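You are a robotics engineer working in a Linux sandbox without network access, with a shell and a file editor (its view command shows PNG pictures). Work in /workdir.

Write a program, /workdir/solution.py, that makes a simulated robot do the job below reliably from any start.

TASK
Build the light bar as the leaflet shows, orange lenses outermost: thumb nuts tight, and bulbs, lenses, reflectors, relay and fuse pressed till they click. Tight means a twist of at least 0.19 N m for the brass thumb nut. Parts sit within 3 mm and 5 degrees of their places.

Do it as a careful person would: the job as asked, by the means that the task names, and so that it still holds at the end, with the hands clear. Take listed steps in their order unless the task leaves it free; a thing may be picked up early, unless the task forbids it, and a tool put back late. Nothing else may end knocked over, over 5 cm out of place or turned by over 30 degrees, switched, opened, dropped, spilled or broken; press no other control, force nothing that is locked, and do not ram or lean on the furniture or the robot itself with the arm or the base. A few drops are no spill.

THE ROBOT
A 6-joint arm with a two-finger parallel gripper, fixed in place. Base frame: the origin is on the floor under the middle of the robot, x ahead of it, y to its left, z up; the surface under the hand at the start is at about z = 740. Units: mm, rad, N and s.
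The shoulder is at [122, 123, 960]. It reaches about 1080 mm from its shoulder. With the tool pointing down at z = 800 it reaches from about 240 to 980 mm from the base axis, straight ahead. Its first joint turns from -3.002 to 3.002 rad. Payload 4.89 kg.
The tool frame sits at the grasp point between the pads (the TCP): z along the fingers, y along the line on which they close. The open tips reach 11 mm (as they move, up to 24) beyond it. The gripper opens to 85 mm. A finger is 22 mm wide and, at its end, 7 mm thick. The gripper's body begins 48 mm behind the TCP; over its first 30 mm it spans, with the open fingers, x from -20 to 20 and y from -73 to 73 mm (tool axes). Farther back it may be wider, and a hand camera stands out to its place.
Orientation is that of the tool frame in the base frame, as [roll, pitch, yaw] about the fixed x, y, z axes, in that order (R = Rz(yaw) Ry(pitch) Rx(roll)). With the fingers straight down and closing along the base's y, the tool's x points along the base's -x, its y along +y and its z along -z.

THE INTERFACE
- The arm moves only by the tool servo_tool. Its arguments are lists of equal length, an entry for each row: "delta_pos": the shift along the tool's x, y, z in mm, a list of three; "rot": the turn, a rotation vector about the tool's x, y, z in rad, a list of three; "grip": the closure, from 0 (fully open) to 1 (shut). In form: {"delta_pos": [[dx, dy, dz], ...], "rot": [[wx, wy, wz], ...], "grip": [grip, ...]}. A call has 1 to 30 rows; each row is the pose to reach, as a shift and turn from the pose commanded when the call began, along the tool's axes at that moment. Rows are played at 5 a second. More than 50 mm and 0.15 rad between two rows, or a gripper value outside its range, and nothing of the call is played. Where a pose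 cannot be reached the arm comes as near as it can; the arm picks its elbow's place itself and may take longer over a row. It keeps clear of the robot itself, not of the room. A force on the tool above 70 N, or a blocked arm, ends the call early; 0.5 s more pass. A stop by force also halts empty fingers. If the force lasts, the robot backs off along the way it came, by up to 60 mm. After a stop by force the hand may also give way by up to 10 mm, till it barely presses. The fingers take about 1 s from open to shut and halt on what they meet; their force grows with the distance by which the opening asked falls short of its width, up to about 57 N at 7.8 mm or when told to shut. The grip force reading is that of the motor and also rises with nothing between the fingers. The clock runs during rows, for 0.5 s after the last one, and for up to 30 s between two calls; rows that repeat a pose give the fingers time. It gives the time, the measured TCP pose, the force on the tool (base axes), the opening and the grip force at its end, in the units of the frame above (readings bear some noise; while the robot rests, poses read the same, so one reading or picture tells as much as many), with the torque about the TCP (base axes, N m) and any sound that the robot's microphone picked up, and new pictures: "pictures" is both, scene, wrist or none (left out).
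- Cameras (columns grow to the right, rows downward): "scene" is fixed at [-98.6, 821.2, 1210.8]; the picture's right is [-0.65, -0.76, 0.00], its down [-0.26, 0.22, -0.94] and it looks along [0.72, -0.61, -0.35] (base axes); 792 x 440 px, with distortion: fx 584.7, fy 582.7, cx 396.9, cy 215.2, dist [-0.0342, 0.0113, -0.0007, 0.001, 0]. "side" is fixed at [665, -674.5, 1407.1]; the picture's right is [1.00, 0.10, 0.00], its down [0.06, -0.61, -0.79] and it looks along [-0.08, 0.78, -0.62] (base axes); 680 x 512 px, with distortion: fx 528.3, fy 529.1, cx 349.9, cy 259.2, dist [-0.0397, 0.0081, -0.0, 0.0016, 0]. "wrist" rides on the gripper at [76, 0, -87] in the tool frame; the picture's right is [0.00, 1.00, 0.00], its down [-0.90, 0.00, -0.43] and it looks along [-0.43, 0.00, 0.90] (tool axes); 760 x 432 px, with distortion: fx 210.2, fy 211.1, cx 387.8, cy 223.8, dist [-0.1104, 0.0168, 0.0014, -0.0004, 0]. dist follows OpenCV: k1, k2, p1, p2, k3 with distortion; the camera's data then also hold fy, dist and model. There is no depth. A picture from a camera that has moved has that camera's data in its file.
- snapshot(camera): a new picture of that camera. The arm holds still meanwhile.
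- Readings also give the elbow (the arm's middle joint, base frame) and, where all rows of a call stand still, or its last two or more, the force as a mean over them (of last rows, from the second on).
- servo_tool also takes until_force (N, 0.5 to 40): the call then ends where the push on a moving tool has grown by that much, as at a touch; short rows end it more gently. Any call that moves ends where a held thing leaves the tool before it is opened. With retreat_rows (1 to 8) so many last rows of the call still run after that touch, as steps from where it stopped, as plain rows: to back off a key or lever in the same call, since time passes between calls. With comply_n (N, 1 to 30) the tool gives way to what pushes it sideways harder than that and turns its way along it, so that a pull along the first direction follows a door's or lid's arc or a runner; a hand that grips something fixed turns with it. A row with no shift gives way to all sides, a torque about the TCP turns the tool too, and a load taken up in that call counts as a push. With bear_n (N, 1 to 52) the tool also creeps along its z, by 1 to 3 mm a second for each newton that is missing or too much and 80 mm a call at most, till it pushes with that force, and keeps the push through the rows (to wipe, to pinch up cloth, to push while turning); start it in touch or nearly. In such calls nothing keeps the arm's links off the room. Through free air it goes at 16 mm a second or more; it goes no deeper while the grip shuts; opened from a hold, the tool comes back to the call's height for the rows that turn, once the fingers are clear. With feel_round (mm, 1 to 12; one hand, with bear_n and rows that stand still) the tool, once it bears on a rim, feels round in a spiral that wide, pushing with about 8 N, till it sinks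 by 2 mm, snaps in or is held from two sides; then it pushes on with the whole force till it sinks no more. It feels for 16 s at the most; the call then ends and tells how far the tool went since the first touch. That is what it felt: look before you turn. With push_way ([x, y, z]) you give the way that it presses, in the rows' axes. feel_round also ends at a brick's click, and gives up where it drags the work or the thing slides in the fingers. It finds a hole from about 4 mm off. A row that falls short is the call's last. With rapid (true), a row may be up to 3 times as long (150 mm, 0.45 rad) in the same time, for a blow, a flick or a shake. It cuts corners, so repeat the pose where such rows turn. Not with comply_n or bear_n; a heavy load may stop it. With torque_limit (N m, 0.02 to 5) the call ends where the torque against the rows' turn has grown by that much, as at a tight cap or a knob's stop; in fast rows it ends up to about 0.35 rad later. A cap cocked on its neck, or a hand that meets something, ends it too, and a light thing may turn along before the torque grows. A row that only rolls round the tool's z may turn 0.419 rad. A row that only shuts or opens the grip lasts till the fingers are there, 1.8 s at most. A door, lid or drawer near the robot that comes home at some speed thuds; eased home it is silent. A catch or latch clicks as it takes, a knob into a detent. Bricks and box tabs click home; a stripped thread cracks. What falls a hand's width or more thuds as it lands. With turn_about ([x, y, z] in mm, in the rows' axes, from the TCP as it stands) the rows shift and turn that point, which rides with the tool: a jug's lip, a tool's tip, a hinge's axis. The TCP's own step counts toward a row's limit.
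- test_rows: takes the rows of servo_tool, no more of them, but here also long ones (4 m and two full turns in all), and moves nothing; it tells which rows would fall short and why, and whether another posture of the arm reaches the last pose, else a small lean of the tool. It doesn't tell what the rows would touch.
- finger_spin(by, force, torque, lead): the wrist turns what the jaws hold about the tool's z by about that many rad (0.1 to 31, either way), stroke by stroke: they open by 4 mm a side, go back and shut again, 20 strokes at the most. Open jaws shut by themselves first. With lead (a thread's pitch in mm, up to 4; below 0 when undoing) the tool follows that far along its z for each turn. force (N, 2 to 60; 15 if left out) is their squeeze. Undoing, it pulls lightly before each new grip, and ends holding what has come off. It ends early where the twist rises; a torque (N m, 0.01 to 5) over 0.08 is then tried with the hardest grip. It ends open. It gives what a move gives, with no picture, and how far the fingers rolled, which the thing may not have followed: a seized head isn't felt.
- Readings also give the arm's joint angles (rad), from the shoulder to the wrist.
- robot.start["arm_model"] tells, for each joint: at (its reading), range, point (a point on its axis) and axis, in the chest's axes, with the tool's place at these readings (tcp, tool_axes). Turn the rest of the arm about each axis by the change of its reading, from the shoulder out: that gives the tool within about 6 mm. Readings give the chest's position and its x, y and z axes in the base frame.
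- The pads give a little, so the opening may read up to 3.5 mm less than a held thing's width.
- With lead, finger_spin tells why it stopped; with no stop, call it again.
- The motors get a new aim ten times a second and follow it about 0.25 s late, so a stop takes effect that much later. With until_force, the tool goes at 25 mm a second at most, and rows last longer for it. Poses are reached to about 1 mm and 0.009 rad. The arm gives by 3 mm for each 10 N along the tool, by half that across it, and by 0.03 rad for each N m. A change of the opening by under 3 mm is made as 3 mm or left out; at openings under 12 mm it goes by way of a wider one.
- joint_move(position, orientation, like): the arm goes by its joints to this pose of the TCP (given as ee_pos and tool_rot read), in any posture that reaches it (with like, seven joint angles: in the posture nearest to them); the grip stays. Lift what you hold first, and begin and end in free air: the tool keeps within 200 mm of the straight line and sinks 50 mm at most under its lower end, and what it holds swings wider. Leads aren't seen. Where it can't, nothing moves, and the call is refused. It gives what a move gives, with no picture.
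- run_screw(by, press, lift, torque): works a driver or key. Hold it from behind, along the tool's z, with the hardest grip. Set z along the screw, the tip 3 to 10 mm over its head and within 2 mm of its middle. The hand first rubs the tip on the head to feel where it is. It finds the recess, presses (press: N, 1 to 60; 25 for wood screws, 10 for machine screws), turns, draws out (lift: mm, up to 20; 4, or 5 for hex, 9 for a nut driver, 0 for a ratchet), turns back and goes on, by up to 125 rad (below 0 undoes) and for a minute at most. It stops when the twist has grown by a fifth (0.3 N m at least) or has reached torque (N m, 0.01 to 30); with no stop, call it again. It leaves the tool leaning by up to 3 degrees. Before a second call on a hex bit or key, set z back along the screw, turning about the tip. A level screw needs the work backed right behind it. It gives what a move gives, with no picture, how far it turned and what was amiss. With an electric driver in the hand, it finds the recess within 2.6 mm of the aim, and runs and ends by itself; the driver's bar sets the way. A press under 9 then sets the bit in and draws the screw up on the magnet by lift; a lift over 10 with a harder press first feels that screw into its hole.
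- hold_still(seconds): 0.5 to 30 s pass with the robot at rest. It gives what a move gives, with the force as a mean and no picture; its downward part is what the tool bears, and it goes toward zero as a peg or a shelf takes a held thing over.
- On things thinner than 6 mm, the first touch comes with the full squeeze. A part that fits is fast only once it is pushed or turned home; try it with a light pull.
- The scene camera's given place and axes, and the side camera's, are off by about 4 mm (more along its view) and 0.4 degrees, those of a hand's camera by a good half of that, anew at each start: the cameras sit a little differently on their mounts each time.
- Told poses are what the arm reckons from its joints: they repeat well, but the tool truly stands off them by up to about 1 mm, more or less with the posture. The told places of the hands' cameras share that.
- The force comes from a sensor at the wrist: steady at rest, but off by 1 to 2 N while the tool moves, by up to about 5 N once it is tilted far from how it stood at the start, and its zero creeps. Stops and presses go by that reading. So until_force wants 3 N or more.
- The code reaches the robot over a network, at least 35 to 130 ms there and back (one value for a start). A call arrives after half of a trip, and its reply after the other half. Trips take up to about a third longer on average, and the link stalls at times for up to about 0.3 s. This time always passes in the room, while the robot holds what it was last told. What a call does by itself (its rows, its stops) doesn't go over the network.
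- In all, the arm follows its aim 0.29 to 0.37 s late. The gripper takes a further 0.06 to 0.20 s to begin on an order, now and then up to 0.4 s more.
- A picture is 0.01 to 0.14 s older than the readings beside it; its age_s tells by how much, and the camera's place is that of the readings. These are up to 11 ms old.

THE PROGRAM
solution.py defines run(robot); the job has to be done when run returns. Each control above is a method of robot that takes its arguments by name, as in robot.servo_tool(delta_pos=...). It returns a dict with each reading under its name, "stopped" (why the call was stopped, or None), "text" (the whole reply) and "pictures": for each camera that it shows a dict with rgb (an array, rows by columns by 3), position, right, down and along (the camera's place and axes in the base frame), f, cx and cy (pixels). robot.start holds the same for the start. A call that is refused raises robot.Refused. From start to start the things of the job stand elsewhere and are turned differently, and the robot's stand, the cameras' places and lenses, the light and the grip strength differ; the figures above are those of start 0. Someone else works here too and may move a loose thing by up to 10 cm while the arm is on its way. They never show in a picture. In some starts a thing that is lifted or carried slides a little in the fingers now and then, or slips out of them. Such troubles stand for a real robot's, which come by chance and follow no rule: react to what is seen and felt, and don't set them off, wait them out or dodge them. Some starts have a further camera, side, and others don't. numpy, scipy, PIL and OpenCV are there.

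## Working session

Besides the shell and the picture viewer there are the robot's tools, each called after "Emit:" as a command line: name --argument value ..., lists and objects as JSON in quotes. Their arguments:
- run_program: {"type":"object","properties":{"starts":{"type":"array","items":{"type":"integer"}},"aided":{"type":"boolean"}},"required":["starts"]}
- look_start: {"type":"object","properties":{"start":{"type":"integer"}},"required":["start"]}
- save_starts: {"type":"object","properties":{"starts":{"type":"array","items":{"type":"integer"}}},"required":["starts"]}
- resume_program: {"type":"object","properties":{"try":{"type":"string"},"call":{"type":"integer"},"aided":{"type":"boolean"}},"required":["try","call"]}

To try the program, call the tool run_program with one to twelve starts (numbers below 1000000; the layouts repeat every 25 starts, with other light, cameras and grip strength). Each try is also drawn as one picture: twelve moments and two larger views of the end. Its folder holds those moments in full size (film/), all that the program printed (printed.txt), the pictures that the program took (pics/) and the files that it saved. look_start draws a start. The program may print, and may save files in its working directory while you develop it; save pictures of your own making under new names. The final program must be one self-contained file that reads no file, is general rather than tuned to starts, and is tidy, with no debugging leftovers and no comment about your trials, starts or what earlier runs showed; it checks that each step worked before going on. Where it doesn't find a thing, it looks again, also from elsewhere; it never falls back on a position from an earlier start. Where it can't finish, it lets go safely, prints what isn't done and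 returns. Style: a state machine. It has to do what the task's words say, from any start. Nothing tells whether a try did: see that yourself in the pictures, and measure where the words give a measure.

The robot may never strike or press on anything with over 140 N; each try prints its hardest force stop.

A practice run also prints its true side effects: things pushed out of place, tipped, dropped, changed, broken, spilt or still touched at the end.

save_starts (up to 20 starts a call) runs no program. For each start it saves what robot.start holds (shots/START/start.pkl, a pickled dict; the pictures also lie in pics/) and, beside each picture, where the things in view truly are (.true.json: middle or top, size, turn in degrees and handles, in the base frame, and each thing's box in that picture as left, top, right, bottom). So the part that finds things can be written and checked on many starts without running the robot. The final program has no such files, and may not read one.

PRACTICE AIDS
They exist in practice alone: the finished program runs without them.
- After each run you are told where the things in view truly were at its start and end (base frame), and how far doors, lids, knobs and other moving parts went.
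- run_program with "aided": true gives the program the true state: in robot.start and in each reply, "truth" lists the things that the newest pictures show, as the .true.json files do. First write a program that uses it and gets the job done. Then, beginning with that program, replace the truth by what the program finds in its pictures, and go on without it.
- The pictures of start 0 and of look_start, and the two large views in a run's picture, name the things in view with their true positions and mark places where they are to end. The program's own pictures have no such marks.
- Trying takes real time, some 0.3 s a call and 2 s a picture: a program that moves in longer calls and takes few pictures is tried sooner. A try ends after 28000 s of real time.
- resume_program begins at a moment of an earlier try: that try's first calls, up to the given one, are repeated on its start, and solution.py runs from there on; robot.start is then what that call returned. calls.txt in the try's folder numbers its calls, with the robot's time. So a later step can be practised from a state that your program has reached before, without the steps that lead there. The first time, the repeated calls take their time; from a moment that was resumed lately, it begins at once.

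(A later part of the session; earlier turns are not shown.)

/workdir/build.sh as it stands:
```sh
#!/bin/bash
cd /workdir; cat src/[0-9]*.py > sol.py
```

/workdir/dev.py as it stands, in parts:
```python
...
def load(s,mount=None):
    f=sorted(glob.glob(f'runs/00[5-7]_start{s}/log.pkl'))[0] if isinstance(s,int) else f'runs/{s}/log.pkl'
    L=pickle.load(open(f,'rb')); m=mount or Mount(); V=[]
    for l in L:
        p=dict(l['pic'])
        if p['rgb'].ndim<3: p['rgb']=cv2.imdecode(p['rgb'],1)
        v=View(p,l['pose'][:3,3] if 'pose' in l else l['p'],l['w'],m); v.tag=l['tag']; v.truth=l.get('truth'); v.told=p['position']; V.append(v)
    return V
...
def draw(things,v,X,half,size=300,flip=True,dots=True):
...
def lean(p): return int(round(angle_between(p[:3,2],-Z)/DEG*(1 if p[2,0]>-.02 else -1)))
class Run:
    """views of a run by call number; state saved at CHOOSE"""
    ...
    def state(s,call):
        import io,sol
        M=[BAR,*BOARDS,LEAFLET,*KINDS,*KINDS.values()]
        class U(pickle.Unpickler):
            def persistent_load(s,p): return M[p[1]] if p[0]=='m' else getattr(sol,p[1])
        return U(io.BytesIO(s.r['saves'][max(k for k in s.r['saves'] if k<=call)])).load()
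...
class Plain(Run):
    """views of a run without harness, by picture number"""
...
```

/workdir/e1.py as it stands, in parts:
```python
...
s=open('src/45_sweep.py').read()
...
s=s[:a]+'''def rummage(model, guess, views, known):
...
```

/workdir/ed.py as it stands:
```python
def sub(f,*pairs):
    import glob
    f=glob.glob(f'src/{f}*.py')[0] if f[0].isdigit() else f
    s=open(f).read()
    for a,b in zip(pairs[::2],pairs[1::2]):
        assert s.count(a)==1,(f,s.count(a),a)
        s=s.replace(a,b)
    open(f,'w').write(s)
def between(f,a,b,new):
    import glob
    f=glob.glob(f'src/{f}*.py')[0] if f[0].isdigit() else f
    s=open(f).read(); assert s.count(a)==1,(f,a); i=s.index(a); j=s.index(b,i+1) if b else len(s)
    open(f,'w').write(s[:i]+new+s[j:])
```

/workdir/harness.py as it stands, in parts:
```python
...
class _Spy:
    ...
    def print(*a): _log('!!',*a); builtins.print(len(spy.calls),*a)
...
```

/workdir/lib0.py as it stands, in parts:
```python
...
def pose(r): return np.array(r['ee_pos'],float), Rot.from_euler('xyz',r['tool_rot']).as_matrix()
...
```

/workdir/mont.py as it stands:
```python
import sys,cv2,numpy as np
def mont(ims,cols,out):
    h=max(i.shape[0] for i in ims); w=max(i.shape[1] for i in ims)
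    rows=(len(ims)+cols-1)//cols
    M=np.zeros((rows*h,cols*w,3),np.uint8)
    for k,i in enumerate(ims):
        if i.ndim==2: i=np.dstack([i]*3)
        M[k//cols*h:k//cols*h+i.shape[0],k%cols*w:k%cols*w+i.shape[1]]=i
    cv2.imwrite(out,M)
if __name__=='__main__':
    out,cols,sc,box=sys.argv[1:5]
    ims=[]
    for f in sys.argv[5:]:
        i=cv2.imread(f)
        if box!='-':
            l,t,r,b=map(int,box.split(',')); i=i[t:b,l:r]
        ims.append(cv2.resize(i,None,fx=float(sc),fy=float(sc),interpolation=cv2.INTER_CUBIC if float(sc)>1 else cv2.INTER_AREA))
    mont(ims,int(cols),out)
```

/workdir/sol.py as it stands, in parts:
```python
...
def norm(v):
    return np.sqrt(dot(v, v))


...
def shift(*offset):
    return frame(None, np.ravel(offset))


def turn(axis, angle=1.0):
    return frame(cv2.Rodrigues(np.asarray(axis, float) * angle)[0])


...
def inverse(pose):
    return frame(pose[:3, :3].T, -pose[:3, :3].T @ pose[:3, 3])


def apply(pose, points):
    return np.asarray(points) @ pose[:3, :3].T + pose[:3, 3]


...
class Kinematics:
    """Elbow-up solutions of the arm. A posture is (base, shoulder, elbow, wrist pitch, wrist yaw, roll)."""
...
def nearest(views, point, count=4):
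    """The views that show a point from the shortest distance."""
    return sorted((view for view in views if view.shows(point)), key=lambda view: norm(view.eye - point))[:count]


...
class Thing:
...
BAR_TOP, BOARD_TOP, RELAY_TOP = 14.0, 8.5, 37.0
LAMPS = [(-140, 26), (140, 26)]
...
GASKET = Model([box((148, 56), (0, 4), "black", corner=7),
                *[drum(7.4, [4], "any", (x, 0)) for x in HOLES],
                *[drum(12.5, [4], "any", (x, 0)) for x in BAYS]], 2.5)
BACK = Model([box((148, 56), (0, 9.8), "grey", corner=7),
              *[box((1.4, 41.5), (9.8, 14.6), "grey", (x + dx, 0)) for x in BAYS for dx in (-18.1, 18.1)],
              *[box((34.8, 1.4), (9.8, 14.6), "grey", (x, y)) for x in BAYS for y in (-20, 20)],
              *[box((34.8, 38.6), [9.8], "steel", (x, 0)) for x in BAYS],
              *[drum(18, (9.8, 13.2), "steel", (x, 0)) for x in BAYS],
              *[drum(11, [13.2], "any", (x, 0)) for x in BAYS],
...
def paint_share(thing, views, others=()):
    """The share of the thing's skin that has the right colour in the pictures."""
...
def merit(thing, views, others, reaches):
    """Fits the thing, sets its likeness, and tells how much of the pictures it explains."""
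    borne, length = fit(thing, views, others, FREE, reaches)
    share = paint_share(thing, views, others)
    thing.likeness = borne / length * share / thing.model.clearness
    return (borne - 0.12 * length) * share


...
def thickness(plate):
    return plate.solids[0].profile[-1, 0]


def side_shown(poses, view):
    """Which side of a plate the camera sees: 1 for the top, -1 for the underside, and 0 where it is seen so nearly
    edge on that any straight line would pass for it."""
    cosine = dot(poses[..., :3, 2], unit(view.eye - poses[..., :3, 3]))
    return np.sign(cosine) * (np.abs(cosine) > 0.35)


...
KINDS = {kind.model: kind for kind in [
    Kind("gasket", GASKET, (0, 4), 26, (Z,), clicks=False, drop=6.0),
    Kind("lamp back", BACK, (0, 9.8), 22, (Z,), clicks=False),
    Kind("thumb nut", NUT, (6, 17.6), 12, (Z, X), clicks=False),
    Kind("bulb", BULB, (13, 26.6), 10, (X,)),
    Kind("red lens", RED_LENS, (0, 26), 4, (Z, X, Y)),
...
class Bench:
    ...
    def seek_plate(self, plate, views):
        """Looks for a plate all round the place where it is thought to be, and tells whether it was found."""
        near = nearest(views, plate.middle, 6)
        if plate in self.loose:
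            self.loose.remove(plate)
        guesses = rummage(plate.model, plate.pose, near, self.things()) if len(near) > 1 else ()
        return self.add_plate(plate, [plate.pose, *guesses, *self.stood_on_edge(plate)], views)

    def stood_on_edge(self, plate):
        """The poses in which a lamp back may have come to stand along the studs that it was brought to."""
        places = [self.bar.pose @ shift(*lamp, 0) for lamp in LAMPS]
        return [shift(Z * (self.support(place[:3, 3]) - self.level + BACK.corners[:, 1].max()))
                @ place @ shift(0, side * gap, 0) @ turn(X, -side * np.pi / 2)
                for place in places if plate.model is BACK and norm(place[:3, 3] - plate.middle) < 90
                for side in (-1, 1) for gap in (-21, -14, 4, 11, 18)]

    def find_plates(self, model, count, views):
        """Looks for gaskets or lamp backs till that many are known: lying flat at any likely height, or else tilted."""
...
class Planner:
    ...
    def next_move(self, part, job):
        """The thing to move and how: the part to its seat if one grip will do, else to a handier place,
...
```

Emit:
run_program --starts '[177,186,189,196,180,183,192,174]' --aided true

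```text
start 177: the program ran to its end; ended at 559 s after 180 calls; force stops 0; side effects: none; picture: runs/053_start177/film.png
truly, at the start (base frame, mm): white light bar middle [664.0, 277.0, 760.0], turned -88.0 degrees; black gasket middle [775.0, 615.0, 759.0], turned -90.0 degrees; grey lamp back middle [690.0, 615.0, 756.0], turned -90.0 degrees; black gasket middle [775.0, -85.0, 759.0], turned -90.0 degrees; grey lamp back middle [690.0, -85.0, 757.0], turned -90.0 degrees; brass thumb nut middle [519.0, 698.0, 758.0], turned 162.0 degrees; led bulb middle [525.0, 651.0, 756.0], turned 118.0 degrees; brass thumb nut middle [535.0, 609.0, 758.0], turned 1.0 degrees; led bulb middle [557.0, 708.0, 756.0], turned 108.0 degrees; orange lens middle [609.0, 688.0, 763.0], turned -90.0 degrees; red lens middle [609.0, 615.0, 763.0], turned -90.0 degrees; round reflector middle [609.0, 542.0, 754.0], turned -90.0 degrees; blue relay middle [456.0, 513.0, 754.0], turned -165.0 degrees; brass thumb nut middle [471.0, -165.0, 750.0], turned 179.0 degrees; led bulb middle [556.0, -152.0, 756.0], turned -6.0 degrees; brass thumb nut middle [447.0, -86.0, 749.0], turned 25.0 degrees
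truly, at the end (base frame, mm): white light bar middle [663.0, 277.0, 760.0], turned -88.0 degrees; black gasket middle [684.0, 417.0, 756.0], turned -88.0 degrees; grey lamp back middle [684.0, 417.0, 766.0], turned -88.0 degrees; black gasket middle [694.0, 138.0, 756.0], turned -88.0 degrees; grey lamp back middle [695.0, 138.0, 766.0], turned 92.0 degrees; brass thumb nut middle [519.0, 698.0, 758.0], turned 162.0 degrees; led bulb middle [525.0, 651.0, 756.0], turned 118.0 degrees; brass thumb nut middle [535.0, 609.0, 758.0], turned 1.0 degrees; led bulb middle [557.0, 708.0, 756.0], turned 108.0 degrees; orange lens middle [609.0, 688.0, 763.0], turned -90.0 degrees; red lens middle [609.0, 615.0, 763.0], turned -90.0 degrees; round reflector middle [609.0, 542.0, 754.0], turned -90.0 degrees; blue relay middle [456.0, 513.0, 754.0], turned -165.0 degrees; brass thumb nut middle [471.0, -165.0, 750.0], turned 179.0 degrees; led bulb middle [556.0, -152.0, 756.0], turned -6.0 degrees; brass thumb nut middle [447.0, -86.0, 749.0], turned 25.0 degrees
72 left lamp back: the part has slipped out
129 right lamp back: the part has slipped out
153 right lamp back: the part has slipped out
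180 The light bar is built.
done 4/4 calls 180 real 692

start 186: the program ran to its end; ended at 314 s after 121 calls; force stops 0; side effects: none; picture: runs/053_start186/film.png
truly, at the start (base frame, mm): white light bar middle [755.0, 270.0, 760.0], turned -96.0 degrees; black gasket middle [825.0, 615.0, 759.0], turned -90.0 degrees; grey lamp back middle [740.0, 615.0, 756.0], turned -90.0 degrees; black gasket middle [823.0, -82.0, 759.0], turned -89.0 degrees; grey lamp back middle [738.0, -83.0, 756.0], turned -89.0 degrees; brass thumb nut middle [566.0, 686.0, 758.0], turned -151.0 degrees; led bulb middle [510.0, 716.0, 747.0], turned -158.0 degrees; brass thumb nut middle [593.0, 627.0, 758.0], turned -90.0 degrees; led bulb middle [551.0, 596.0, 763.0], turned -90.0 degrees; orange lens middle [659.0, 688.0, 763.0], turned -90.0 degrees; red lens middle [659.0, 615.0, 763.0], turned -90.0 degrees; round reflector middle [659.0, 542.0, 754.0], turned -90.0 degrees; blue relay middle [536.0, 542.0, 763.0], turned -173.0 degrees; brass thumb nut middle [540.0, -80.0, 758.0], turned -45.0 degrees; led bulb middle [539.0, -11.0, 756.0], turned 14.0 degrees; brass thumb nut middle [535.0, -173.0, 758.0], turned 163.0 degrees
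truly, at the end (base frame, mm): white light bar middle [755.0, 270.0, 760.0], turned -96.0 degrees; black gasket middle [797.0, 406.0, 756.0], turned -97.0 degrees; grey lamp back middle [797.0, 406.0, 766.0], turned -97.0 degrees; black gasket middle [765.0, 128.0, 756.0], turned 84.0 degrees; grey lamp back middle [765.0, 127.0, 766.0], turned 84.0 degrees; brass thumb nut middle [566.0, 686.0, 758.0], turned -151.0 degrees; led bulb middle [510.0, 716.0, 747.0], turned -158.0 degrees; brass thumb nut middle [593.0, 627.0, 758.0], turned -90.0 degrees; led bulb middle [551.0, 596.0, 763.0], turned -90.0 degrees; orange lens middle [659.0, 688.0, 763.0], turned -90.0 degrees; red lens middle [659.0, 615.0, 763.0], turned -90.0 degrees; round reflector middle [659.0, 542.0, 754.0], turned -90.0 degrees; blue relay middle [536.0, 542.0, 763.0], turned -173.0 degrees; brass thumb nut middle [540.0, -80.0, 758.0], turned -45.0 degrees; led bulb middle [541.0, -12.0, 756.0], turned -38.0 degrees; brass thumb nut middle [535.0, -173.0, 758.0], turned 163.0 degrees
71 left lamp back: the part has slipped out
106 right lamp back: the part has slipped out
121 The light bar is built.
done 4/4 calls 121 real 402

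start 189: the program ran to its end; ended at 349 s after 127 calls; force stops 0; side effects: none; picture: runs/053_start189/film.png
truly, at the start (base frame, mm): white light bar middle [788.0, 222.0, 760.0], turned -87.0 degrees; black gasket middle [875.0, 565.0, 759.0], turned -90.0 degrees; grey lamp back middle [790.0, 565.0, 757.0], turned -90.0 degrees; black gasket middle [875.0, -135.0, 759.0], turned -90.0 degrees; grey lamp back middle [790.0, -135.0, 757.0], turned -90.0 degrees; brass thumb nut middle [600.0, 688.0, 752.0], turned 179.0 degrees; led bulb middle [618.0, 618.0, 756.0], turned -170.0 degrees; brass thumb nut middle [645.0, 559.0, 758.0], turned 43.0 degrees; led bulb middle [789.0, 679.0, 747.0], turned 97.0 degrees; orange lens middle [709.0, 638.0, 763.0], turned -90.0 degrees; red lens middle [709.0, 565.0, 763.0], turned -90.0 degrees; round reflector middle [709.0, 492.0, 754.0], turned -90.0 degrees; blue relay middle [641.0, 434.0, 754.0], turned -116.0 degrees; brass thumb nut middle [650.0, -82.0, 758.0], turned -163.0 degrees; led bulb middle [569.0, -130.0, 747.0], turned -161.0 degrees; brass thumb nut middle [591.0, 1.0, 749.0], turned 90.0 degrees
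truly, at the end (base frame, mm): white light bar middle [788.0, 222.0, 760.0], turned -87.0 degrees; black gasket middle [807.0, 364.0, 756.0], turned -87.0 degrees; grey lamp back middle [808.0, 364.0, 766.0], turned -87.0 degrees; black gasket middle [820.0, 83.0, 756.0], turned -88.0 degrees; grey lamp back middle [821.0, 84.0, 766.0], turned -87.0 degrees; brass thumb nut middle [600.0, 688.0, 752.0], turned 179.0 degrees; led bulb middle [618.0, 618.0, 756.0], turned -170.0 degrees; brass thumb nut middle [645.0, 559.0, 758.0], turned 43.0 degrees; led bulb middle [789.0, 679.0, 747.0], turned 97.0 degrees; orange lens middle [709.0, 638.0, 763.0], turned -90.0 degrees; red lens middle [709.0, 565.0, 763.0], turned -90.0 degrees; round reflector middle [709.0, 492.0, 754.0], turned -90.0 degrees; blue relay middle [641.0, 434.0, 754.0], turned -116.0 degrees; brass thumb nut middle [650.0, -82.0, 758.0], turned -162.0 degrees; led bulb middle [569.0, -130.0, 747.0], turned -161.0 degrees; brass thumb nut middle [591.0, 1.0, 749.0], turned 90.0 degrees
71 left lamp back: the part has slipped out
107 right lamp back: the part has slipped out
127 The light bar is built.
done 4/4 calls 127 real 473

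start 196: the program ran to its end; ended at 374 s after 133 calls; force stops 0; side effects: none; picture: runs/053_start196/film.png
truly, at the start (base frame, mm): white light bar middle [685.0, 273.0, 760.0], turned -94.0 degrees; black gasket middle [782.0, 622.0, 759.0], turned -89.0 degrees; grey lamp back middle [697.0, 621.0, 757.0], turned -89.0 degrees; black gasket middle [775.0, -85.0, 759.0], turned -90.0 degrees; grey lamp back middle [690.0, -85.0, 757.0], turned -90.0 degrees; brass thumb nut middle [444.0, 700.0, 749.0], turned 34.0 degrees; brass thumb nut middle [555.0, 597.0, 758.0], turned -90.0 degrees; led bulb middle [526.0, 648.0, 756.0], turned 131.0 degrees; orange lens middle [609.0, 725.0, 763.0], turned 31.0 degrees; red lens middle [616.0, 620.0, 763.0], turned -89.0 degrees; round reflector middle [617.0, 547.0, 754.0], turned -89.0 degrees; blue relay middle [492.0, 546.0, 763.0], turned -179.0 degrees; brass thumb nut middle [600.0, -176.0, 758.0], turned -13.0 degrees; led bulb middle [547.0, 33.0, 747.0], turned 53.0 degrees; brass thumb nut middle [465.0, -136.0, 752.0], turned -89.0 degrees; led bulb middle [495.0, -203.0, 747.0], turned -97.0 degrees
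truly, at the end (base frame, mm): white light bar middle [681.0, 274.0, 760.0], turned -94.0 degrees; black gasket middle [719.0, 411.0, 756.0], turned -94.0 degrees; grey lamp back middle [718.0, 411.0, 766.0], turned -94.0 degrees; black gasket middle [696.0, 132.0, 756.0], turned 85.0 degrees; grey lamp back middle [696.0, 132.0, 766.0], turned 86.0 degrees; brass thumb nut middle [444.0, 700.0, 749.0], turned 34.0 degrees; brass thumb nut middle [555.0, 597.0, 758.0], turned -90.0 degrees; led bulb middle [526.0, 650.0, 756.0], turned 117.0 degrees; orange lens middle [609.0, 725.0, 763.0], turned 31.0 degrees; red lens middle [616.0, 620.0, 763.0], turned -89.0 degrees; round reflector middle [617.0, 547.0, 754.0], turned -89.0 degrees; blue relay middle [492.0, 546.0, 763.0], turned -179.0 degrees; brass thumb nut middle [600.0, -176.0, 758.0], turned -13.0 degrees; led bulb middle [547.0, 33.0, 747.0], turned 53.0 degrees; brass thumb nut middle [465.0, -136.0, 752.0], turned -89.0 degrees; led bulb middle [495.0, -203.0, 747.0], turned -97.0 degrees
75 left lamp back: the part has slipped out
111 right lamp back: the part has slipped out
133 The light bar is built.
done 4/4 calls 133 real 494

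start 180: the program ran to its end; ended at 457 s after 162 calls; force stops 0; side effects: none; picture: runs/053_start180/film.png
truly, at the start (base frame, mm): white light bar middle [613.0, 488.0, 760.0], turned -45.0 degrees; black gasket middle [398.0, 777.0, 759.0], turned -43.0 degrees; grey lamp back middle [340.0, 715.0, 757.0], turned -43.0 degrees; black gasket middle [901.0, 267.0, 759.0], turned -49.0 degrees; grey lamp back middle [836.0, 211.0, 756.0], turned -49.0 degrees; brass thumb nut middle [103.0, 655.0, 749.0], turned 136.0 degrees; led bulb middle [180.0, 606.0, 763.0], turned -43.0 degrees; brass thumb nut middle [231.0, 616.0, 758.0], turned -43.0 degrees; led bulb middle [186.0, 652.0, 756.0], turned -75.0 degrees; orange lens middle [206.0, 710.0, 763.0], turned 89.0 degrees; red lens middle [285.0, 656.0, 763.0], turned -43.0 degrees; round reflector middle [338.0, 606.0, 754.0], turned -43.0 degrees; blue relay middle [304.0, 867.0, 754.0], turned 111.0 degrees; brass thumb nut middle [714.0, 236.0, 758.0], turned -71.0 degrees; led bulb middle [721.0, 183.0, 756.0], turned 33.0 degrees; brass thumb nut middle [750.0, 8.0, 758.0], turned -16.0 degrees
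truly, at the end (base frame, mm): white light bar middle [613.0, 488.0, 760.0], turned -45.0 degrees; black gasket middle [532.0, 606.0, 756.0], turned 135.0 degrees; grey lamp back middle [533.0, 605.0, 766.0], turned 135.0 degrees; black gasket middle [730.0, 406.0, 756.0], turned -45.0 degrees; grey lamp back middle [730.0, 406.0, 766.0], turned -45.0 degrees; brass thumb nut middle [103.0, 655.0, 749.0], turned 136.0 degrees; led bulb middle [180.0, 606.0, 763.0], turned -43.0 degrees; brass thumb nut middle [231.0, 616.0, 758.0], turned -43.0 degrees; led bulb middle [185.0, 651.0, 756.0], turned -143.0 degrees; orange lens middle [206.0, 710.0, 763.0], turned 89.0 degrees; red lens middle [285.0, 656.0, 763.0], turned -43.0 degrees; round reflector middle [338.0, 606.0, 754.0], turned -43.0 degrees; blue relay middle [304.0, 867.0, 754.0], turned 111.0 degrees; brass thumb nut middle [714.0, 236.0, 758.0], turned -71.0 degrees; led bulb middle [721.0, 185.0, 756.0], turned 87.0 degrees; brass thumb nut middle [750.0, 8.0, 758.0], turned -16.0 degrees
73 left lamp back: the part has slipped out
121 right lamp back: the part has slipped out
149 right lamp back: the part isn't fast yet
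162 The light bar is built.
done 4/4 calls 162 real 561

start 183: the program ran to its end; ended at 425 s after 147 calls; force stops 0; side effects: none; picture: runs/053_start183/film.png
truly, at the start (base frame, mm): white light bar middle [564.0, 457.0, 760.0], turned -46.0 degrees; black gasket middle [396.0, 771.0, 759.0], turned -45.0 degrees; grey lamp back middle [336.0, 711.0, 757.0], turned -45.0 degrees; black gasket middle [891.0, 276.0, 759.0], turned -45.0 degrees; grey lamp back middle [831.0, 216.0, 757.0], turned -45.0 degrees; brass thumb nut middle [267.0, 447.0, 749.0], turned -34.0 degrees; led bulb middle [189.0, 581.0, 756.0], turned -97.0 degrees; brass thumb nut middle [223.0, 615.0, 758.0], turned -45.0 degrees; led bulb middle [233.0, 552.0, 756.0], turned -61.0 degrees; orange lens middle [166.0, 664.0, 763.0], turned -38.0 degrees; red lens middle [279.0, 653.0, 763.0], turned -45.0 degrees; round reflector middle [320.0, 602.0, 754.0], turned -63.0 degrees; blue relay middle [209.0, 726.0, 763.0], turned 151.0 degrees; brass thumb nut middle [670.0, 173.0, 758.0], turned -86.0 degrees; led bulb middle [655.0, 39.0, 747.0], turned -120.0 degrees; brass thumb nut middle [718.0, 120.0, 758.0], turned -45.0 degrees
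truly, at the end (base frame, mm): white light bar middle [564.0, 457.0, 760.0], turned -46.0 degrees; black gasket middle [485.0, 575.0, 756.0], turned 134.0 degrees; grey lamp back middle [485.0, 575.0, 766.0], turned 134.0 degrees; black gasket middle [680.0, 374.0, 756.0], turned -46.0 degrees; grey lamp back middle [681.0, 375.0, 766.0], turned -46.0 degrees; brass thumb nut middle [267.0, 447.0, 749.0], turned -34.0 degrees; led bulb middle [189.0, 581.0, 756.0], turned -97.0 degrees; brass thumb nut middle [223.0, 615.0, 758.0], turned -45.0 degrees; led bulb middle [233.0, 552.0, 756.0], turned -61.0 degrees; orange lens middle [166.0, 664.0, 763.0], turned -38.0 degrees; red lens middle [279.0, 653.0, 763.0], turned -45.0 degrees; round reflector middle [320.0, 602.0, 754.0], turned -63.0 degrees; blue relay middle [209.0, 726.0, 763.0], turned 151.0 degrees; brass thumb nut middle [670.0, 173.0, 758.0], turned -86.0 degrees; led bulb middle [655.0, 39.0, 747.0], turned -120.0 degrees; brass thumb nut middle [718.0, 120.0, 758.0], turned -45.0 degrees
73 left lamp back: the part has slipped out
128 right lamp back: the part has slipped out
147 The light bar is built.
done 4/4 calls 147 real 543

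start 192: the program ran to its end; ended at 345 s after 131 calls; force stops 0; side effects: none; picture: runs/053_start192/film.png
truly, at the start (base frame, mm): white light bar middle [717.0, 205.0, 760.0], turned -93.0 degrees; black gasket middle [825.0, 565.0, 759.0], turned -90.0 degrees; grey lamp back middle [740.0, 565.0, 756.0], turned -90.0 degrees; black gasket middle [825.0, -135.0, 759.0], turned -90.0 degrees; grey lamp back middle [740.0, -135.0, 756.0], turned -90.0 degrees; brass thumb nut middle [587.0, 619.0, 758.0], turned -156.0 degrees; led bulb middle [545.0, 582.0, 756.0], turned 90.0 degrees; brass thumb nut middle [593.0, 577.0, 758.0], turned -90.0 degrees; led bulb middle [517.0, 530.0, 747.0], turned 175.0 degrees; orange lens middle [659.0, 638.0, 763.0], turned -90.0 degrees; red lens middle [659.0, 565.0, 763.0], turned -90.0 degrees; round reflector middle [659.0, 492.0, 754.0], turned -90.0 degrees; blue relay middle [591.0, 466.0, 763.0], turned -87.0 degrees; brass thumb nut middle [598.0, -78.0, 758.0], turned -139.0 degrees; led bulb middle [607.0, -223.0, 756.0], turned 44.0 degrees; brass thumb nut middle [642.0, -77.0, 758.0], turned -3.0 degrees
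truly, at the end (base frame, mm): white light bar middle [717.0, 205.0, 760.0], turned -93.0 degrees; black gasket middle [750.0, 343.0, 756.0], turned -93.0 degrees; grey lamp back middle [750.0, 343.0, 766.0], turned -93.0 degrees; black gasket middle [736.0, 64.0, 756.0], turned -93.0 degrees; grey lamp back middle [736.0, 64.0, 766.0], turned 87.0 degrees; brass thumb nut middle [587.0, 619.0, 758.0], turned -156.0 degrees; led bulb middle [547.0, 582.0, 756.0], turned 10.0 degrees; brass thumb nut middle [593.0, 577.0, 758.0], turned -90.0 degrees; led bulb middle [517.0, 530.0, 747.0], turned 175.0 degrees; orange lens middle [659.0, 638.0, 763.0], turned -90.0 degrees; red lens middle [659.0, 565.0, 763.0], turned -90.0 degrees; round reflector middle [659.0, 492.0, 754.0], turned -90.0 degrees; blue relay middle [591.0, 466.0, 763.0], turned -88.0 degrees; brass thumb nut middle [598.0, -78.0, 758.0], turned -139.0 degrees; led bulb middle [607.0, -223.0, 756.0], turned 44.0 degrees; brass thumb nut middle [642.0, -77.0, 758.0], turned -3.0 degrees
76 left lamp back: the part has slipped out
104 right lamp back: the part has slipped out
119 right lamp back: stopped in row 25: the held thing left the tool
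131 The light bar is built.
done 4/4 calls 131 real 431

start 174: the program ran to its end; ended at 931 s after 339 calls; force stops 0; side effects: none; picture: runs/053_start174/film.png
truly, at the start (base frame, mm): white light bar middle [684.0, 220.0, 760.0], turned -96.0 degrees; black gasket middle [775.0, 565.0, 759.0], turned -90.0 degrees; grey lamp back middle [690.0, 565.0, 756.0], turned -90.0 degrees; black gasket middle [775.0, -135.0, 759.0], turned -90.0 degrees; grey lamp back middle [690.0, -135.0, 757.0], turned -90.0 degrees; brass thumb nut middle [488.0, 467.0, 758.0], turned 117.0 degrees; led bulb middle [557.0, 608.0, 756.0], turned -169.0 degrees; brass thumb nut middle [543.0, 577.0, 758.0], turned -90.0 degrees; led bulb middle [495.0, 638.0, 756.0], turned -33.0 degrees; orange lens middle [609.0, 638.0, 763.0], turned -90.0 degrees; red lens middle [609.0, 565.0, 763.0], turned -90.0 degrees; round reflector middle [609.0, 492.0, 754.0], turned -90.0 degrees; blue relay middle [487.0, 571.0, 763.0], turned -164.0 degrees; brass thumb nut middle [525.0, -92.0, 758.0], turned -139.0 degrees; led bulb middle [536.0, -154.0, 756.0], turned 50.0 degrees; brass thumb nut middle [490.0, -191.0, 758.0], turned -106.0 degrees
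truly, at the end (base frame, mm): white light bar middle [684.0, 220.0, 760.0], turned -96.0 degrees; black gasket middle [725.0, 356.0, 756.0], turned -97.0 degrees; grey lamp back middle [725.0, 355.0, 766.0], turned 83.0 degrees; black gasket middle [693.0, 77.0, 756.0], turned 84.0 degrees; grey lamp back middle [702.0, 76.0, 787.0], turned 84.0 degrees; brass thumb nut middle [488.0, 467.0, 758.0], turned 117.0 degrees; led bulb middle [557.0, 606.0, 756.0], turned -81.0 degrees; brass thumb nut middle [543.0, 577.0, 758.0], turned -90.0 degrees; led bulb middle [494.0, 637.0, 756.0], turned -121.0 degrees; orange lens middle [609.0, 638.0, 763.0], turned -90.0 degrees; red lens middle [609.0, 565.0, 763.0], turned -90.0 degrees; round reflector middle [609.0, 492.0, 754.0], turned -90.0 degrees; blue relay middle [487.0, 571.0, 763.0], turned -164.0 degrees; brass thumb nut middle [525.0, -92.0, 758.0], turned -139.0 degrees; led bulb middle [536.0, -154.0, 756.0], turned 50.0 degrees; brass thumb nut middle [490.0, -191.0, 758.0], turned -106.0 degrees
73 left lamp back: the part has slipped out
125 right lamp back: the part has slipped out
339 Not done: right lamp back
done 3/4 calls 339 real 1375
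```

```bash
cd /workdir && awk '/TEST DROP/{n++} n==2' runs/053_start174/log.txt | head -40 | cut -c1-150; grep -h "   part " runs/053_start*/log.txt | grep -v "w56.0" | cut -c1-150; cat > t49.py <<'E'
from dev import *
ims=[]
r=Run('053_start174'); ks=[k for k in sorted(r.files) if k>125][3:12]; print(ks)
b=r.state(ks[0]-1)[0]; V=[r[k] for k in ks]; best=[]
p=min([t for t in b.loose if t.model is BACK],key=lambda t:norm(t.middle-b.bar.middle)); print(apply(inverse(b.bar.pose),p.middle))
for P in b.stood_on_edge(p):
    t=Thing(BACK,P); m=merit(t,V,(),(7,5,3,2)); best.append((m,t))
    near=nearest([v for v in V if side_shown(P,v)],P[:3,3],5); s=Thing(BACK,P); m2=merit(s,near,(),(7,5,3,2))
    print(apply(inverse(b.bar.pose),P[:3,3]),round(m),round(t.likeness,2),len(near),round(m2),round(s.likeness,2),round(paint_share(s,near),2))
m,t=max(best,key=lambda o:o[0]); print(apply(inverse(b.bar.pose),t.pose[:3,3]),t.pose[:3,2])
print([round(float(paint_share(t,[v])),2) for v in V],[int(side_shown(t.pose,v)) for v in V]); pickle.dump(t.pose,open('v/true_053_start174.pkl','wb'))
mont([draw([t],v,t.middle,105,280) for v in V],5,'v/o.png')
E
OMP_NUM_THREADS=1 python t49.py
```

```text
   TEST DROP seat [3.79 0.24 0.  ]
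   #122 t352 servo1  [698.3, 78.7, 802.4] F[-0.4, 0.1, -0.3] Mz0.0 w56.0 g49.5  
   #123 t353 servo1  [698.3, 78.8, 802.3] F[-0.2, -0.1, 0.1] Mz0.01 w66.0 g0.0  
   #124 t354 servo1  [698.1, 78.6, 814.4] F[-0.1, 0.0, -0.1] Mz0.0 w66.0 g0.0  
   #125 t356 servo1  [701.5, 78.4, 820.4] F[5.9, -0.4, 10.6] Mz0.04 w22.0 g50.5  
!! right lamp back: the part has slipped out
RECOVER right lamp back @125 real489
   #126 t357 servo1  [701.6, 78.4, 824.8] F[3.9, -0.6, 13.1] Mz0.02 w19.2 g50.4  
   #127 t358 servo1  [700.9, 78.4, 827.4] F[3.4, -0.7, 8.7] Mz0.03 w17.5 g50.7  
   #128 t359 servo1  [701.2, 78.2, 829.0] F[3.6, 0.1, 6.5] Mz0.0 w16.5 g50.6  
   #129 t360 servo1  [699.6, 78.0, 829.5] F[2.0, -0.2, 2.9] Mz0.05 w16.5 g50.8  
   #130 t361 servo1  [698.7, 78.4, 828.1] F[-0.1, -0.3, -0.1] Mz0.02 w65.5 g0.0  
FIND_BAR right lamp back @130 real502
   #131 t362 servo1  [698.8, 78.4, 835.6] F[-0.4, 0.0, -0.1] Mz0.01 w65.5 g0.2  
   #132 t365 servo10P  [720.7, 365.9, 918.5] F[-0.3, -0.6, 0.3] Mz0.05 w85.2 g0.0  
   #133 t367 servo6P  [633.7, 202.0, 920.5] F[0.6, -0.7, 0.4] Mz0.08 w85.2 g0.2  
   #134 t369 servo6P  [803.6, 127.5, 918.7] F[0.2, -0.8, 0.7] Mz0.08 w85.2 g0.0  
INSPECT right lamp back @134 real508
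   #135 t372 servo7P  [813.4, 125.3, 858.0] F[0.9, -0.7, 0.4] Mz0.05 w85.2 g0.2  
   #136 t374 servo4P  [694.7, 79.2, 858.4] F[0.6, -0.7, -0.1] Mz0.03 w85.2 g0.1  
   #137 t376 servo4P  [749.4, -36.1, 857.9] F[0.4, -0.6, 0.2] Mz0.04 w85.2 g0.0  
   #138 t387 servo14P  [644.5, 190.4, 864.2] F[-0.2, -0.3, 0.1] Mz0.01 w85.2 g0.0  
   #139 t389 servo4P  [696.2, 68.5, 863.4] F[0.0, -0.7, 0.5] Mz0.04 w85.2 g0.1  
   #140 t390 servo4P  [813.9, 129.7, 863.8] F[0.1, -0.6, 0.5] Mz0.04 w85.2 g0.0  
   #141 t395 servo19P  [823.5, 54.4, 863.9] F[0.9, -0.1, 0.6] Mz-0.03 w85.2 g0.0  
   #142 t397 servo5P  [694.1, 85.0, 864.3] F[0.6, -0.9, 0.6] Mz0.0 w85.2 g0.1  
   #143 t398 servo4P  [674.2, -46.0, 863.9] F[0.7, -0.3, -0.3] Mz-0.02 w85.2 g0.0  
SURVEY right lamp back @143 real544
   #144 t415 servo19P  [704.1, 636.2, 853.6] F[-0.3, -0.2, 0.0] Mz0.0 w85.2 g0.0  
   #145 t418 servo3P  [646.1, 688.8, 854.5] F[0.7, -0.1, 0.4] Mz0.0 w85.2 g0.1  
   #146 t419 servo3P  [567.7, 732.8, 853.9] F[0.6, 0.1, 0.3] Mz0.0 w85.2 g0.0  
   #147 t421 servo4P  [477.7, 785.1, 854.4] F[0.7, -0.3, 0.3] Mz0.0 w85.2 g0.1  
   #148 t423 servo5P  [477.8, 664.7, 854.1] F[-0.4, -0.3, 0.7] Mz0.0 w85.2 g0.1  
   #149 t425 servo4P  [597.7, 664.6, 853.8] F[0.2, -0.3, -0.4] Mz0.0 w85.2 g0.0  
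   #150 t426 servo4P  [691.2, 635.3, 854.0] F[-0.5, -0.4, 0.8] Mz0.02 w85.2 g0.2  
   #151 t428 servo3P  [750.3, 582.5, 853.9] F[0.4, 0.1, 0.1] Mz-0.02 w85.2 g0.0  
   #152 t429 servo3P  [806.2, 520.9, 853.6] F[0.1, -0.3, 0.1] Mz-0.01 w85.2 g0.1  
   #153 t431 servo4P  [716.8, 545.2, 853.8] F[1.0, -0.3, -0.4] Mz0.0 w85.2 g0.0  
   #154 t432 servo4P  [598.1, 545.3, 853.8] F[0.4, -0.7, -0.2] Mz0.02 w85.2 g0.0  
   #155 t434 servo4P  [477.6, 545.3, 853.5] F[0.6, -0.7, 0.3] Mz0.0 w85.2 g0.0  
   part [718.   356.68 786.49] z[-0.88  0.1   0.46] 0.97 move 3.2 final=False skew 0 lean 27,45 w14.6 open31 tip[-0.  -8.   7.3]
   part [696.61 418.35 785.05] z[ 1.    0.04 -0.  ] 0.79 move 2.9 final=False skew 0 lean 0,45 w14.6 open31 tip[-0.  -8.   7.3]
   part [707.4  138.17 785.15] z[1.   0.04 0.  ] 0.87 move 2.9 final=False skew 0 lean 0,45 w14.6 open31 tip[-0.  -8.   7.3]
   part [707.62 138.   785.79] z[1.   0.04 0.01] 1.05 move 2.9 final=False skew 0 lean 0,45 w14.6 open31 tip[-0.  -8.   7.3]
   part [575.31 654.16 754.38] z[0.18 0.19 0.96] 1.14 move 3.8 final=False skew 0 lean 7,-7 w37.6 open47 tip[26.   -0.17 10.87]
   part [476.13 565.9  786.22] z[-0.71 -0.7   0.  ] 0.85 move 2.9 final=False skew 0 lean 0,45 w14.6 open31 tip[-0.  -8.   7.3]
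[135, 136, 137, 138, 139, 140, 141, 142, 143]
[139.59  31.87  25.74]
[140.  47.  46.] 539 0.27 5 143 0.23 0.85
[140.  40.  46.] 498 0.26 5 165 0.23 0.81
[140.  22.  46.] 455 0.24 5 196 0.22 0.7
[140.  15.  46.] -94 0.15 5 -10 0.17 0.7
[140.   8.  46.] 318 0.23 4 111 0.22 0.73
[140.   5.  46.] -108 0.15 4 105 0.22 0.74
[140.  12.  46.] 515 0.26 5 339 0.28 0.71
[140.  30.  46.] 746 0.33 5 558 0.37 0.83
[140.  37.  46.] 358 0.27 5 300 0.32 0.85
[140.  44.  46.] -161 0.18 5 -52 0.2 0.92
[140.58  30.47  46.62] [ 0.99 -0.11  0.02]
[0.72, 0.76, 0.85, 0.82, 0.93, 0.94, 0.87, 0.75, 0.76] [0, -1, 0, -1, 0, 1, 1, -1, -1]
```

View /workdir/v/o.png

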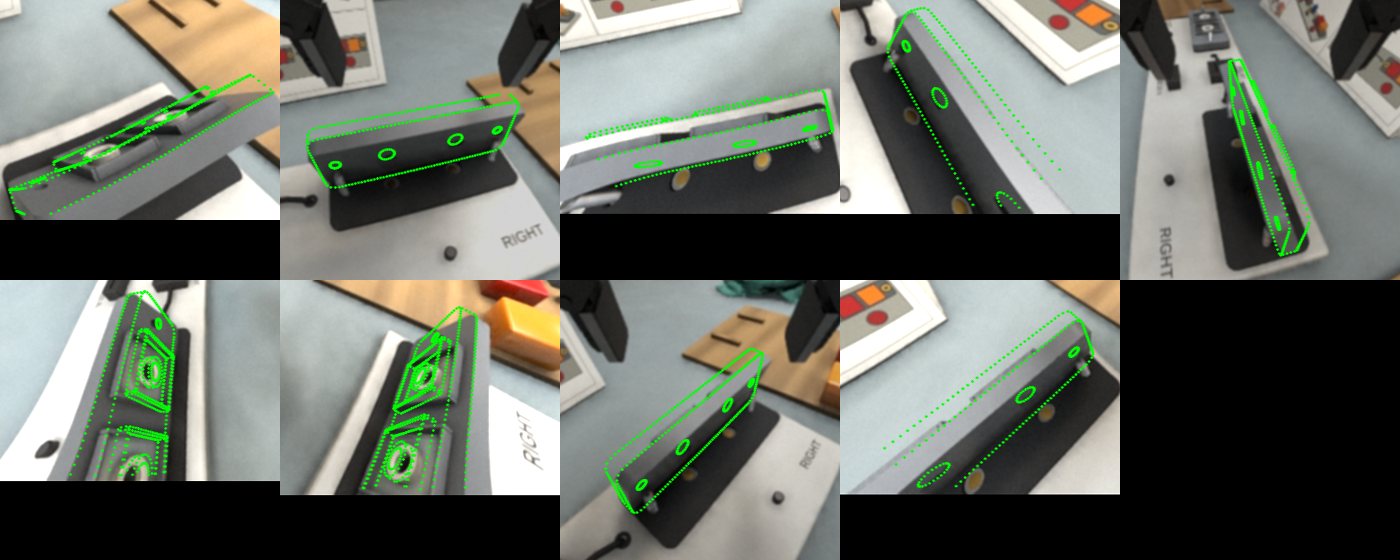

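```bash
cd /workdir && cat > e9.py <<'E'
from ed import *
between('60','    def stood_on_edge(','    def find_plates(','''    def stood_on_edge(self, plate):
        """The poses in which a lamp back may stand beside the studs that it was brought to, or lean on them."""
        feet = [self.bar.pose @ shift(*lamp, BAR_TOP + thickness(GASKET)) for lamp in LAMPS]
        stances = [(gap, 0) for gap in (-21, -14, 4, 11, 18)] + [
            ((3 if lean > 0 else -13) + KINDS[BACK].entry * np.tan(lean), lean) for lean in (-0.4, 0.2, 0.4, 0.6, 0.8)]
        return [foot @ turn(Z, yaw) @ shift(gap * Y) @ turn(X, lean - np.pi / 2) @ shift(Y * BACK.corners[:, 1].min())
                for foot in feet if plate.model is BACK and norm(foot[:3, 3] - plate.middle) < 90
                for yaw in (0, np.pi) for gap, lean in stances]

''')
E
python e9.py && ./build.sh && python lint.py && cat > t50.py <<'E'
from dev import *
ims=[]
for name,ks in (('053_start174',range(135,144)),('052_start177',range(159,168)),('052_start196',range(143,152))):
    r=Run(name)
    for kk in (list(ks)[3:],):
        b=r.state(ks[0]-1)[0]; V=[r[k] for k in kk]
        p=min([t for t in b.loose if t.model is BACK],key=lambda t:norm(t.middle-b.bar.middle)); t0=time.time()
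        ok=b.seek_plate(p,V); print(name,len(kk),ok,round(p.likeness,2),apply(inverse(b.bar.pose),p.middle),p.pose[:3,2],round(time.time()-t0))
        ims+=[draw([p],v,p.middle,105,240) for v in V]
        if ok:
            jobs=r.state(ks[0]-1)[1]; pl=Planner(Kinematics(pickle.load(open(f'shots/{int(name[-3:])%25}/start.pkl','rb'))),b); job=next(j for j in jobs if not j.done)
            q,m=pl.next_move(p,job); print('  ',q is p,m and (round(m.cost,1),m.final,m.width,lean(m.pose@m.grip),lean(m.target@m.grip)))
mont(ims,6,'v/o.png')
E
OMP_NUM_THREADS=1 python t50.py
```

```text
unknown attrs set()
unused [] [] long lines 0
053_start174 6 True 0.98 [140.65  34.69  46.65] [ 0.96 -0.11  0.28] 13
   True (np.float64(2.9), False, np.float64(14.6), 16, 45)
052_start177 6 True 0.66 [-140.89   13.32   46.22] [-1.   -0.04  0.  ] 13
   True (np.float64(2.9), False, np.float64(14.6), 0, 45)
052_start196 6 True 0.89 [-139.54   38.89   45.89] [ 1.   -0.06  0.  ] 13
   True (np.float64(2.9), False, np.float64(14.6), 0, 45)
```

View /workdir/v/o.png

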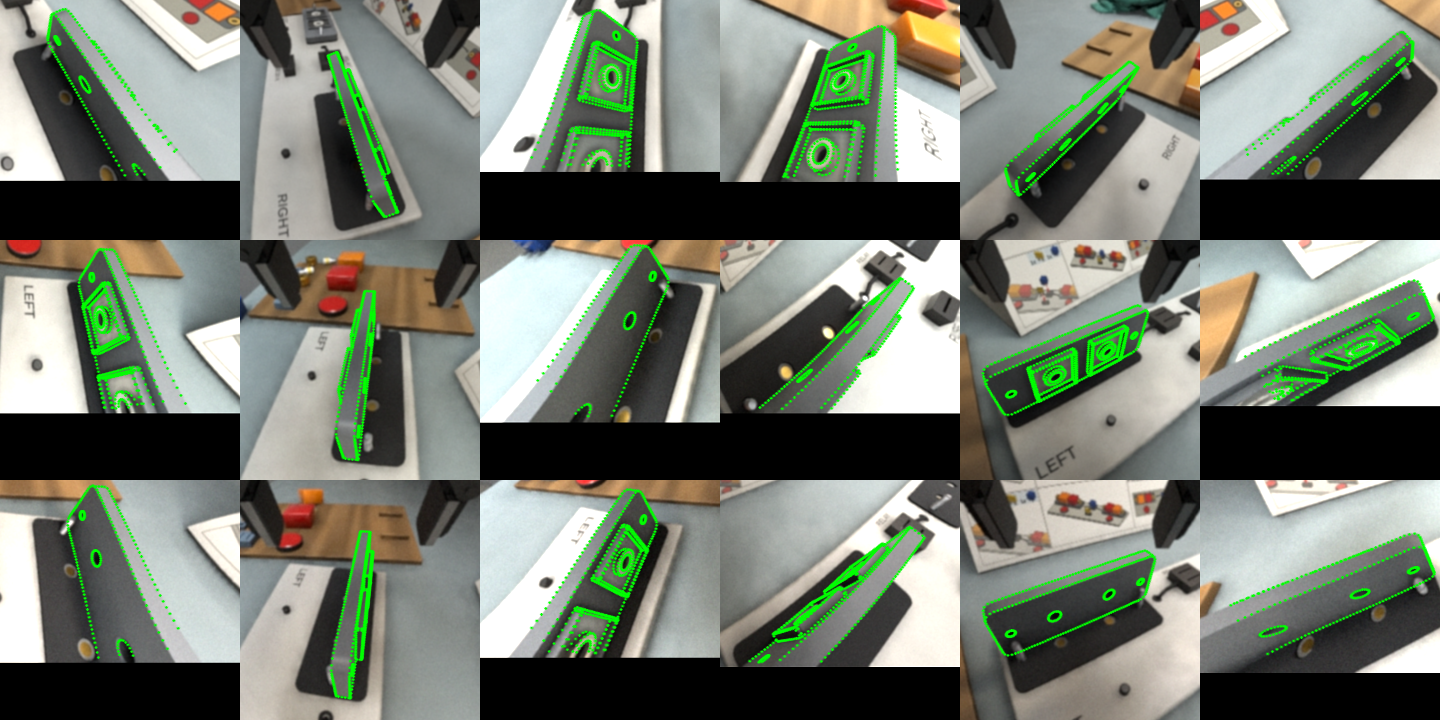

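```bash
cd /workdir && sed -n 120,160p dev.py; for d in runs/04[67]_start{179,190,197,184}; do [ -d $d ] && echo $d && cat $d/printed.txt; done; ls runs/047_start190; head -5 runs/047_start190/calls.txt
```

```text
    def whole(s,ks,cols=2,sc=1,out='v/o.png'): mont([cv2.resize(cv2.imread(s.files[k]),None,fx=sc,fy=sc,interpolation=cv2.INTER_AREA) for k in ks],cols,out)
class Plain(Run):
    """views of a run without harness, by picture number"""
    def __init__(s,name):
        s.dir='runs/'+name; s.mount=Mount(); s.files={int(f.split('/')[-1].split('_')[0]):f for f in glob.glob(s.dir+'/pics/*_wrist.png')}; s.open={}
    def __getitem__(s,k):
        p=json.load(open(s.files[k][:-3]+'json')); p['rgb']=cv2.imread(s.files[k])[...,::-1]
        v=View(p,np.zeros(3),s.open.get(k,85.2),s.mount); v.tool[:3,3]=p['position']-v.tool[:3,:3]@Mount.STATED[:3,3]; return v
runs/046_start179
left lamp back: the bar is no longer where it was seen
left inner bulb: the fingers missed the part
The light bar is built.
runs/047_start190
right inner bulb: the fingers missed the part
right inner bulb: the fingers missed the part
The light bar is built.
runs/047_start197
right inner thumb nut: stopped in row 5: the held thing left the tool
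right outer bulb: the fingers met something on their way down
right outer bulb: the fingers missed the part
right outer bulb: the fingers missed the part
right outer bulb: the fingers missed the part
The light bar is built.
runs/046_start184
right inner thumb nut: the part has slid too far in the fingers
left outer bulb: stopped in row 5: the held thing left the tool
right inner bulb: no grip reaches the part
Not done: right inner bulb, left red lens, right red lens, left orange lens, right orange lens, left reflector, right reflector, relay, fuse
calls.txt
film
film.png
pics
printed.txt
solution.py
1 3.1 s servo_tool
2 7.5 s servo_tool
3 10.2 s servo_tool
4 13.0 s servo_tool
5 22.0 s servo_tool
```

```bash
cd /workdir && cat > t53.py <<'E'
from dev import *
for name in ('047_start190','047_start197','046_start179'):
    r=Plain(name); ks=sorted(r.files); P=np.array([r[k].tool[:3,3] for k in ks]); print(name,len(ks))
    for i,k in enumerate(ks):
        if i>40 and i+4<len(ks) and norm(P[i]-P[i+4])<40 and norm(P[i+1]-P[i+5 if i+5<len(ks) else i])<40 : print('  ',k,P[i],lean(r[k].tool))
E
OMP_NUM_THREADS=1 python t53.py
```

```text
047_start190 205
047_start197 245
046_start179 200
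```

```bash
cd /workdir && cat > t53.py <<'E'
from dev import *
for name,a,b in (('047_start190',112,160),('047_start197',118,175)):
    r=Plain(name); ks=sorted(r.files); print(name,ks[0],ks[-1])
    print('; '.join(f'{k}:{r[k].tool[0,3]:.0f},{r[k].tool[1,3]:.0f},{r[k].tool[2,3]:.0f}/{lean(r[k].tool)}' for k in ks[a:b]))
E
OMP_NUM_THREADS=1 python t53.py
```

```text
047_start190 0 660
407:765,-167,898/-22; 408:685,-204,907/-22; 409:728,-282,918/-22; 416:658,-201,837/0; 421:528,337,774/0; 427:616,401,840/-22; 428:559,334,840/-22; 429:630,281,840/-22; 430:512,321,840/-38; 434:689,115,820/53; 436:692,116,813/53; 445:691,116,836/53; 446:823,-177,907/-22; 447:743,-214,910/-22; 448:788,-291,919/-22; 449:717,-206,903/0; 454:825,-231,919/-22; 455:736,-226,919/-22; 456:738,-316,918/-22; 457:715,-208,903/0; 463:795,-131,865/-22; 464:743,-203,907/-22; 465:818,-249,918/-22; 466:716,-206,905/-15; 470:706,-90,785/-15; 476:811,-42,840/-22; 478:738,-94,840/-22; 479:794,-162,907/-22; 480:690,-89,840/-38; 484:681,131,818/52; 485:681,130,812/52; 494:679,130,837/53; 495:628,732,840/-22; 496:630,630,839/-22; 497:730,640,839/-22; 498:617,618,837/0; 503:687,379,827/0; 504:686,378,808/-2; 514:686,377,838/-2; 515:714,-30,841/-22; 516:631,-86,840/-22; 517:694,-165,855/-22; 518:613,-83,838/0; 522:680,150,827/0; 523:681,151,807/1; 534:680,151,837/1; 535:617,805,838/-22; 536:627,704,840/-22
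047_start197 0 742
403:584,-141,838/-22; 404:632,-216,838/-22; 405:559,-128,838/7; 409:685,-49,784/7; 415:800,-49,839/-22; 416:712,-63,839/-22; 417:734,-151,854/-22; 418:668,-49,838/-38; 422:634,126,832/52; 424:634,126,813/52; 432:634,126,837/53; 433:602,-101,837/-22; 434:521,-139,838/-22; 435:566,-216,838/-22; 436:495,-131,836/0; 440:691,-48,781/0; 446:800,-50,839/-22; 448:712,-64,839/-22; 449:735,-150,854/-22; 450:670,-42,838/-38; 454:624,143,820/53; 455:624,144,813/53; 463:623,143,838/52; 464:468,711,837/-22; 465:481,624,839/-22; 466:567,643,839/-22; 467:462,598,838/-8; 471:520,697,839/-22; 472:489,613,840/-22; 473:576,590,839/-22; 474:459,595,838/-30; 479:414,698,839/-22; 480:468,627,839/-22; 481:534,687,838/-22; 482:466,726,839/-22; 483:481,638,838/-22; 484:568,659,839/-22; 485:465,615,839/-22; 491:519,712,837/-22; 492:490,627,838/-22; 493:576,605,839/-22; 494:463,615,839/-30; 500:415,713,838/-22; 502:470,643,838/-22; 503:535,703,838/-22; 504:466,618,838/7; 508:529,358,775/8; 515:562,460,838/-22; 516:547,372,839/-22; 517:636,363,839/-22; 518:508,341,838/-37; 522:625,425,819/52; 523:626,425,813/53; 533:625,426,837/53; 534:749,772,836/-33; 535:765,710,839/-22; 536:827,695,838/-33
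```

```bash
cd /workdir && cat > t54.py <<'E'
from dev import *
ims=[]
r=Plain('047_start190'); ims+=[draw([],r[k],[716,-207,750],45,250) for k in (447,449,455,457,464,466)]
r=Plain('047_start197'); ims+=[draw([],r[k],[464,606,750],45,250) for k in (464,465,466,467,472,474,480,483,485,492,494,502)]
mont(ims,6,'v/o.png')
E
OMP_NUM_THREADS=1 python t54.py
```

```text
(no output)
```

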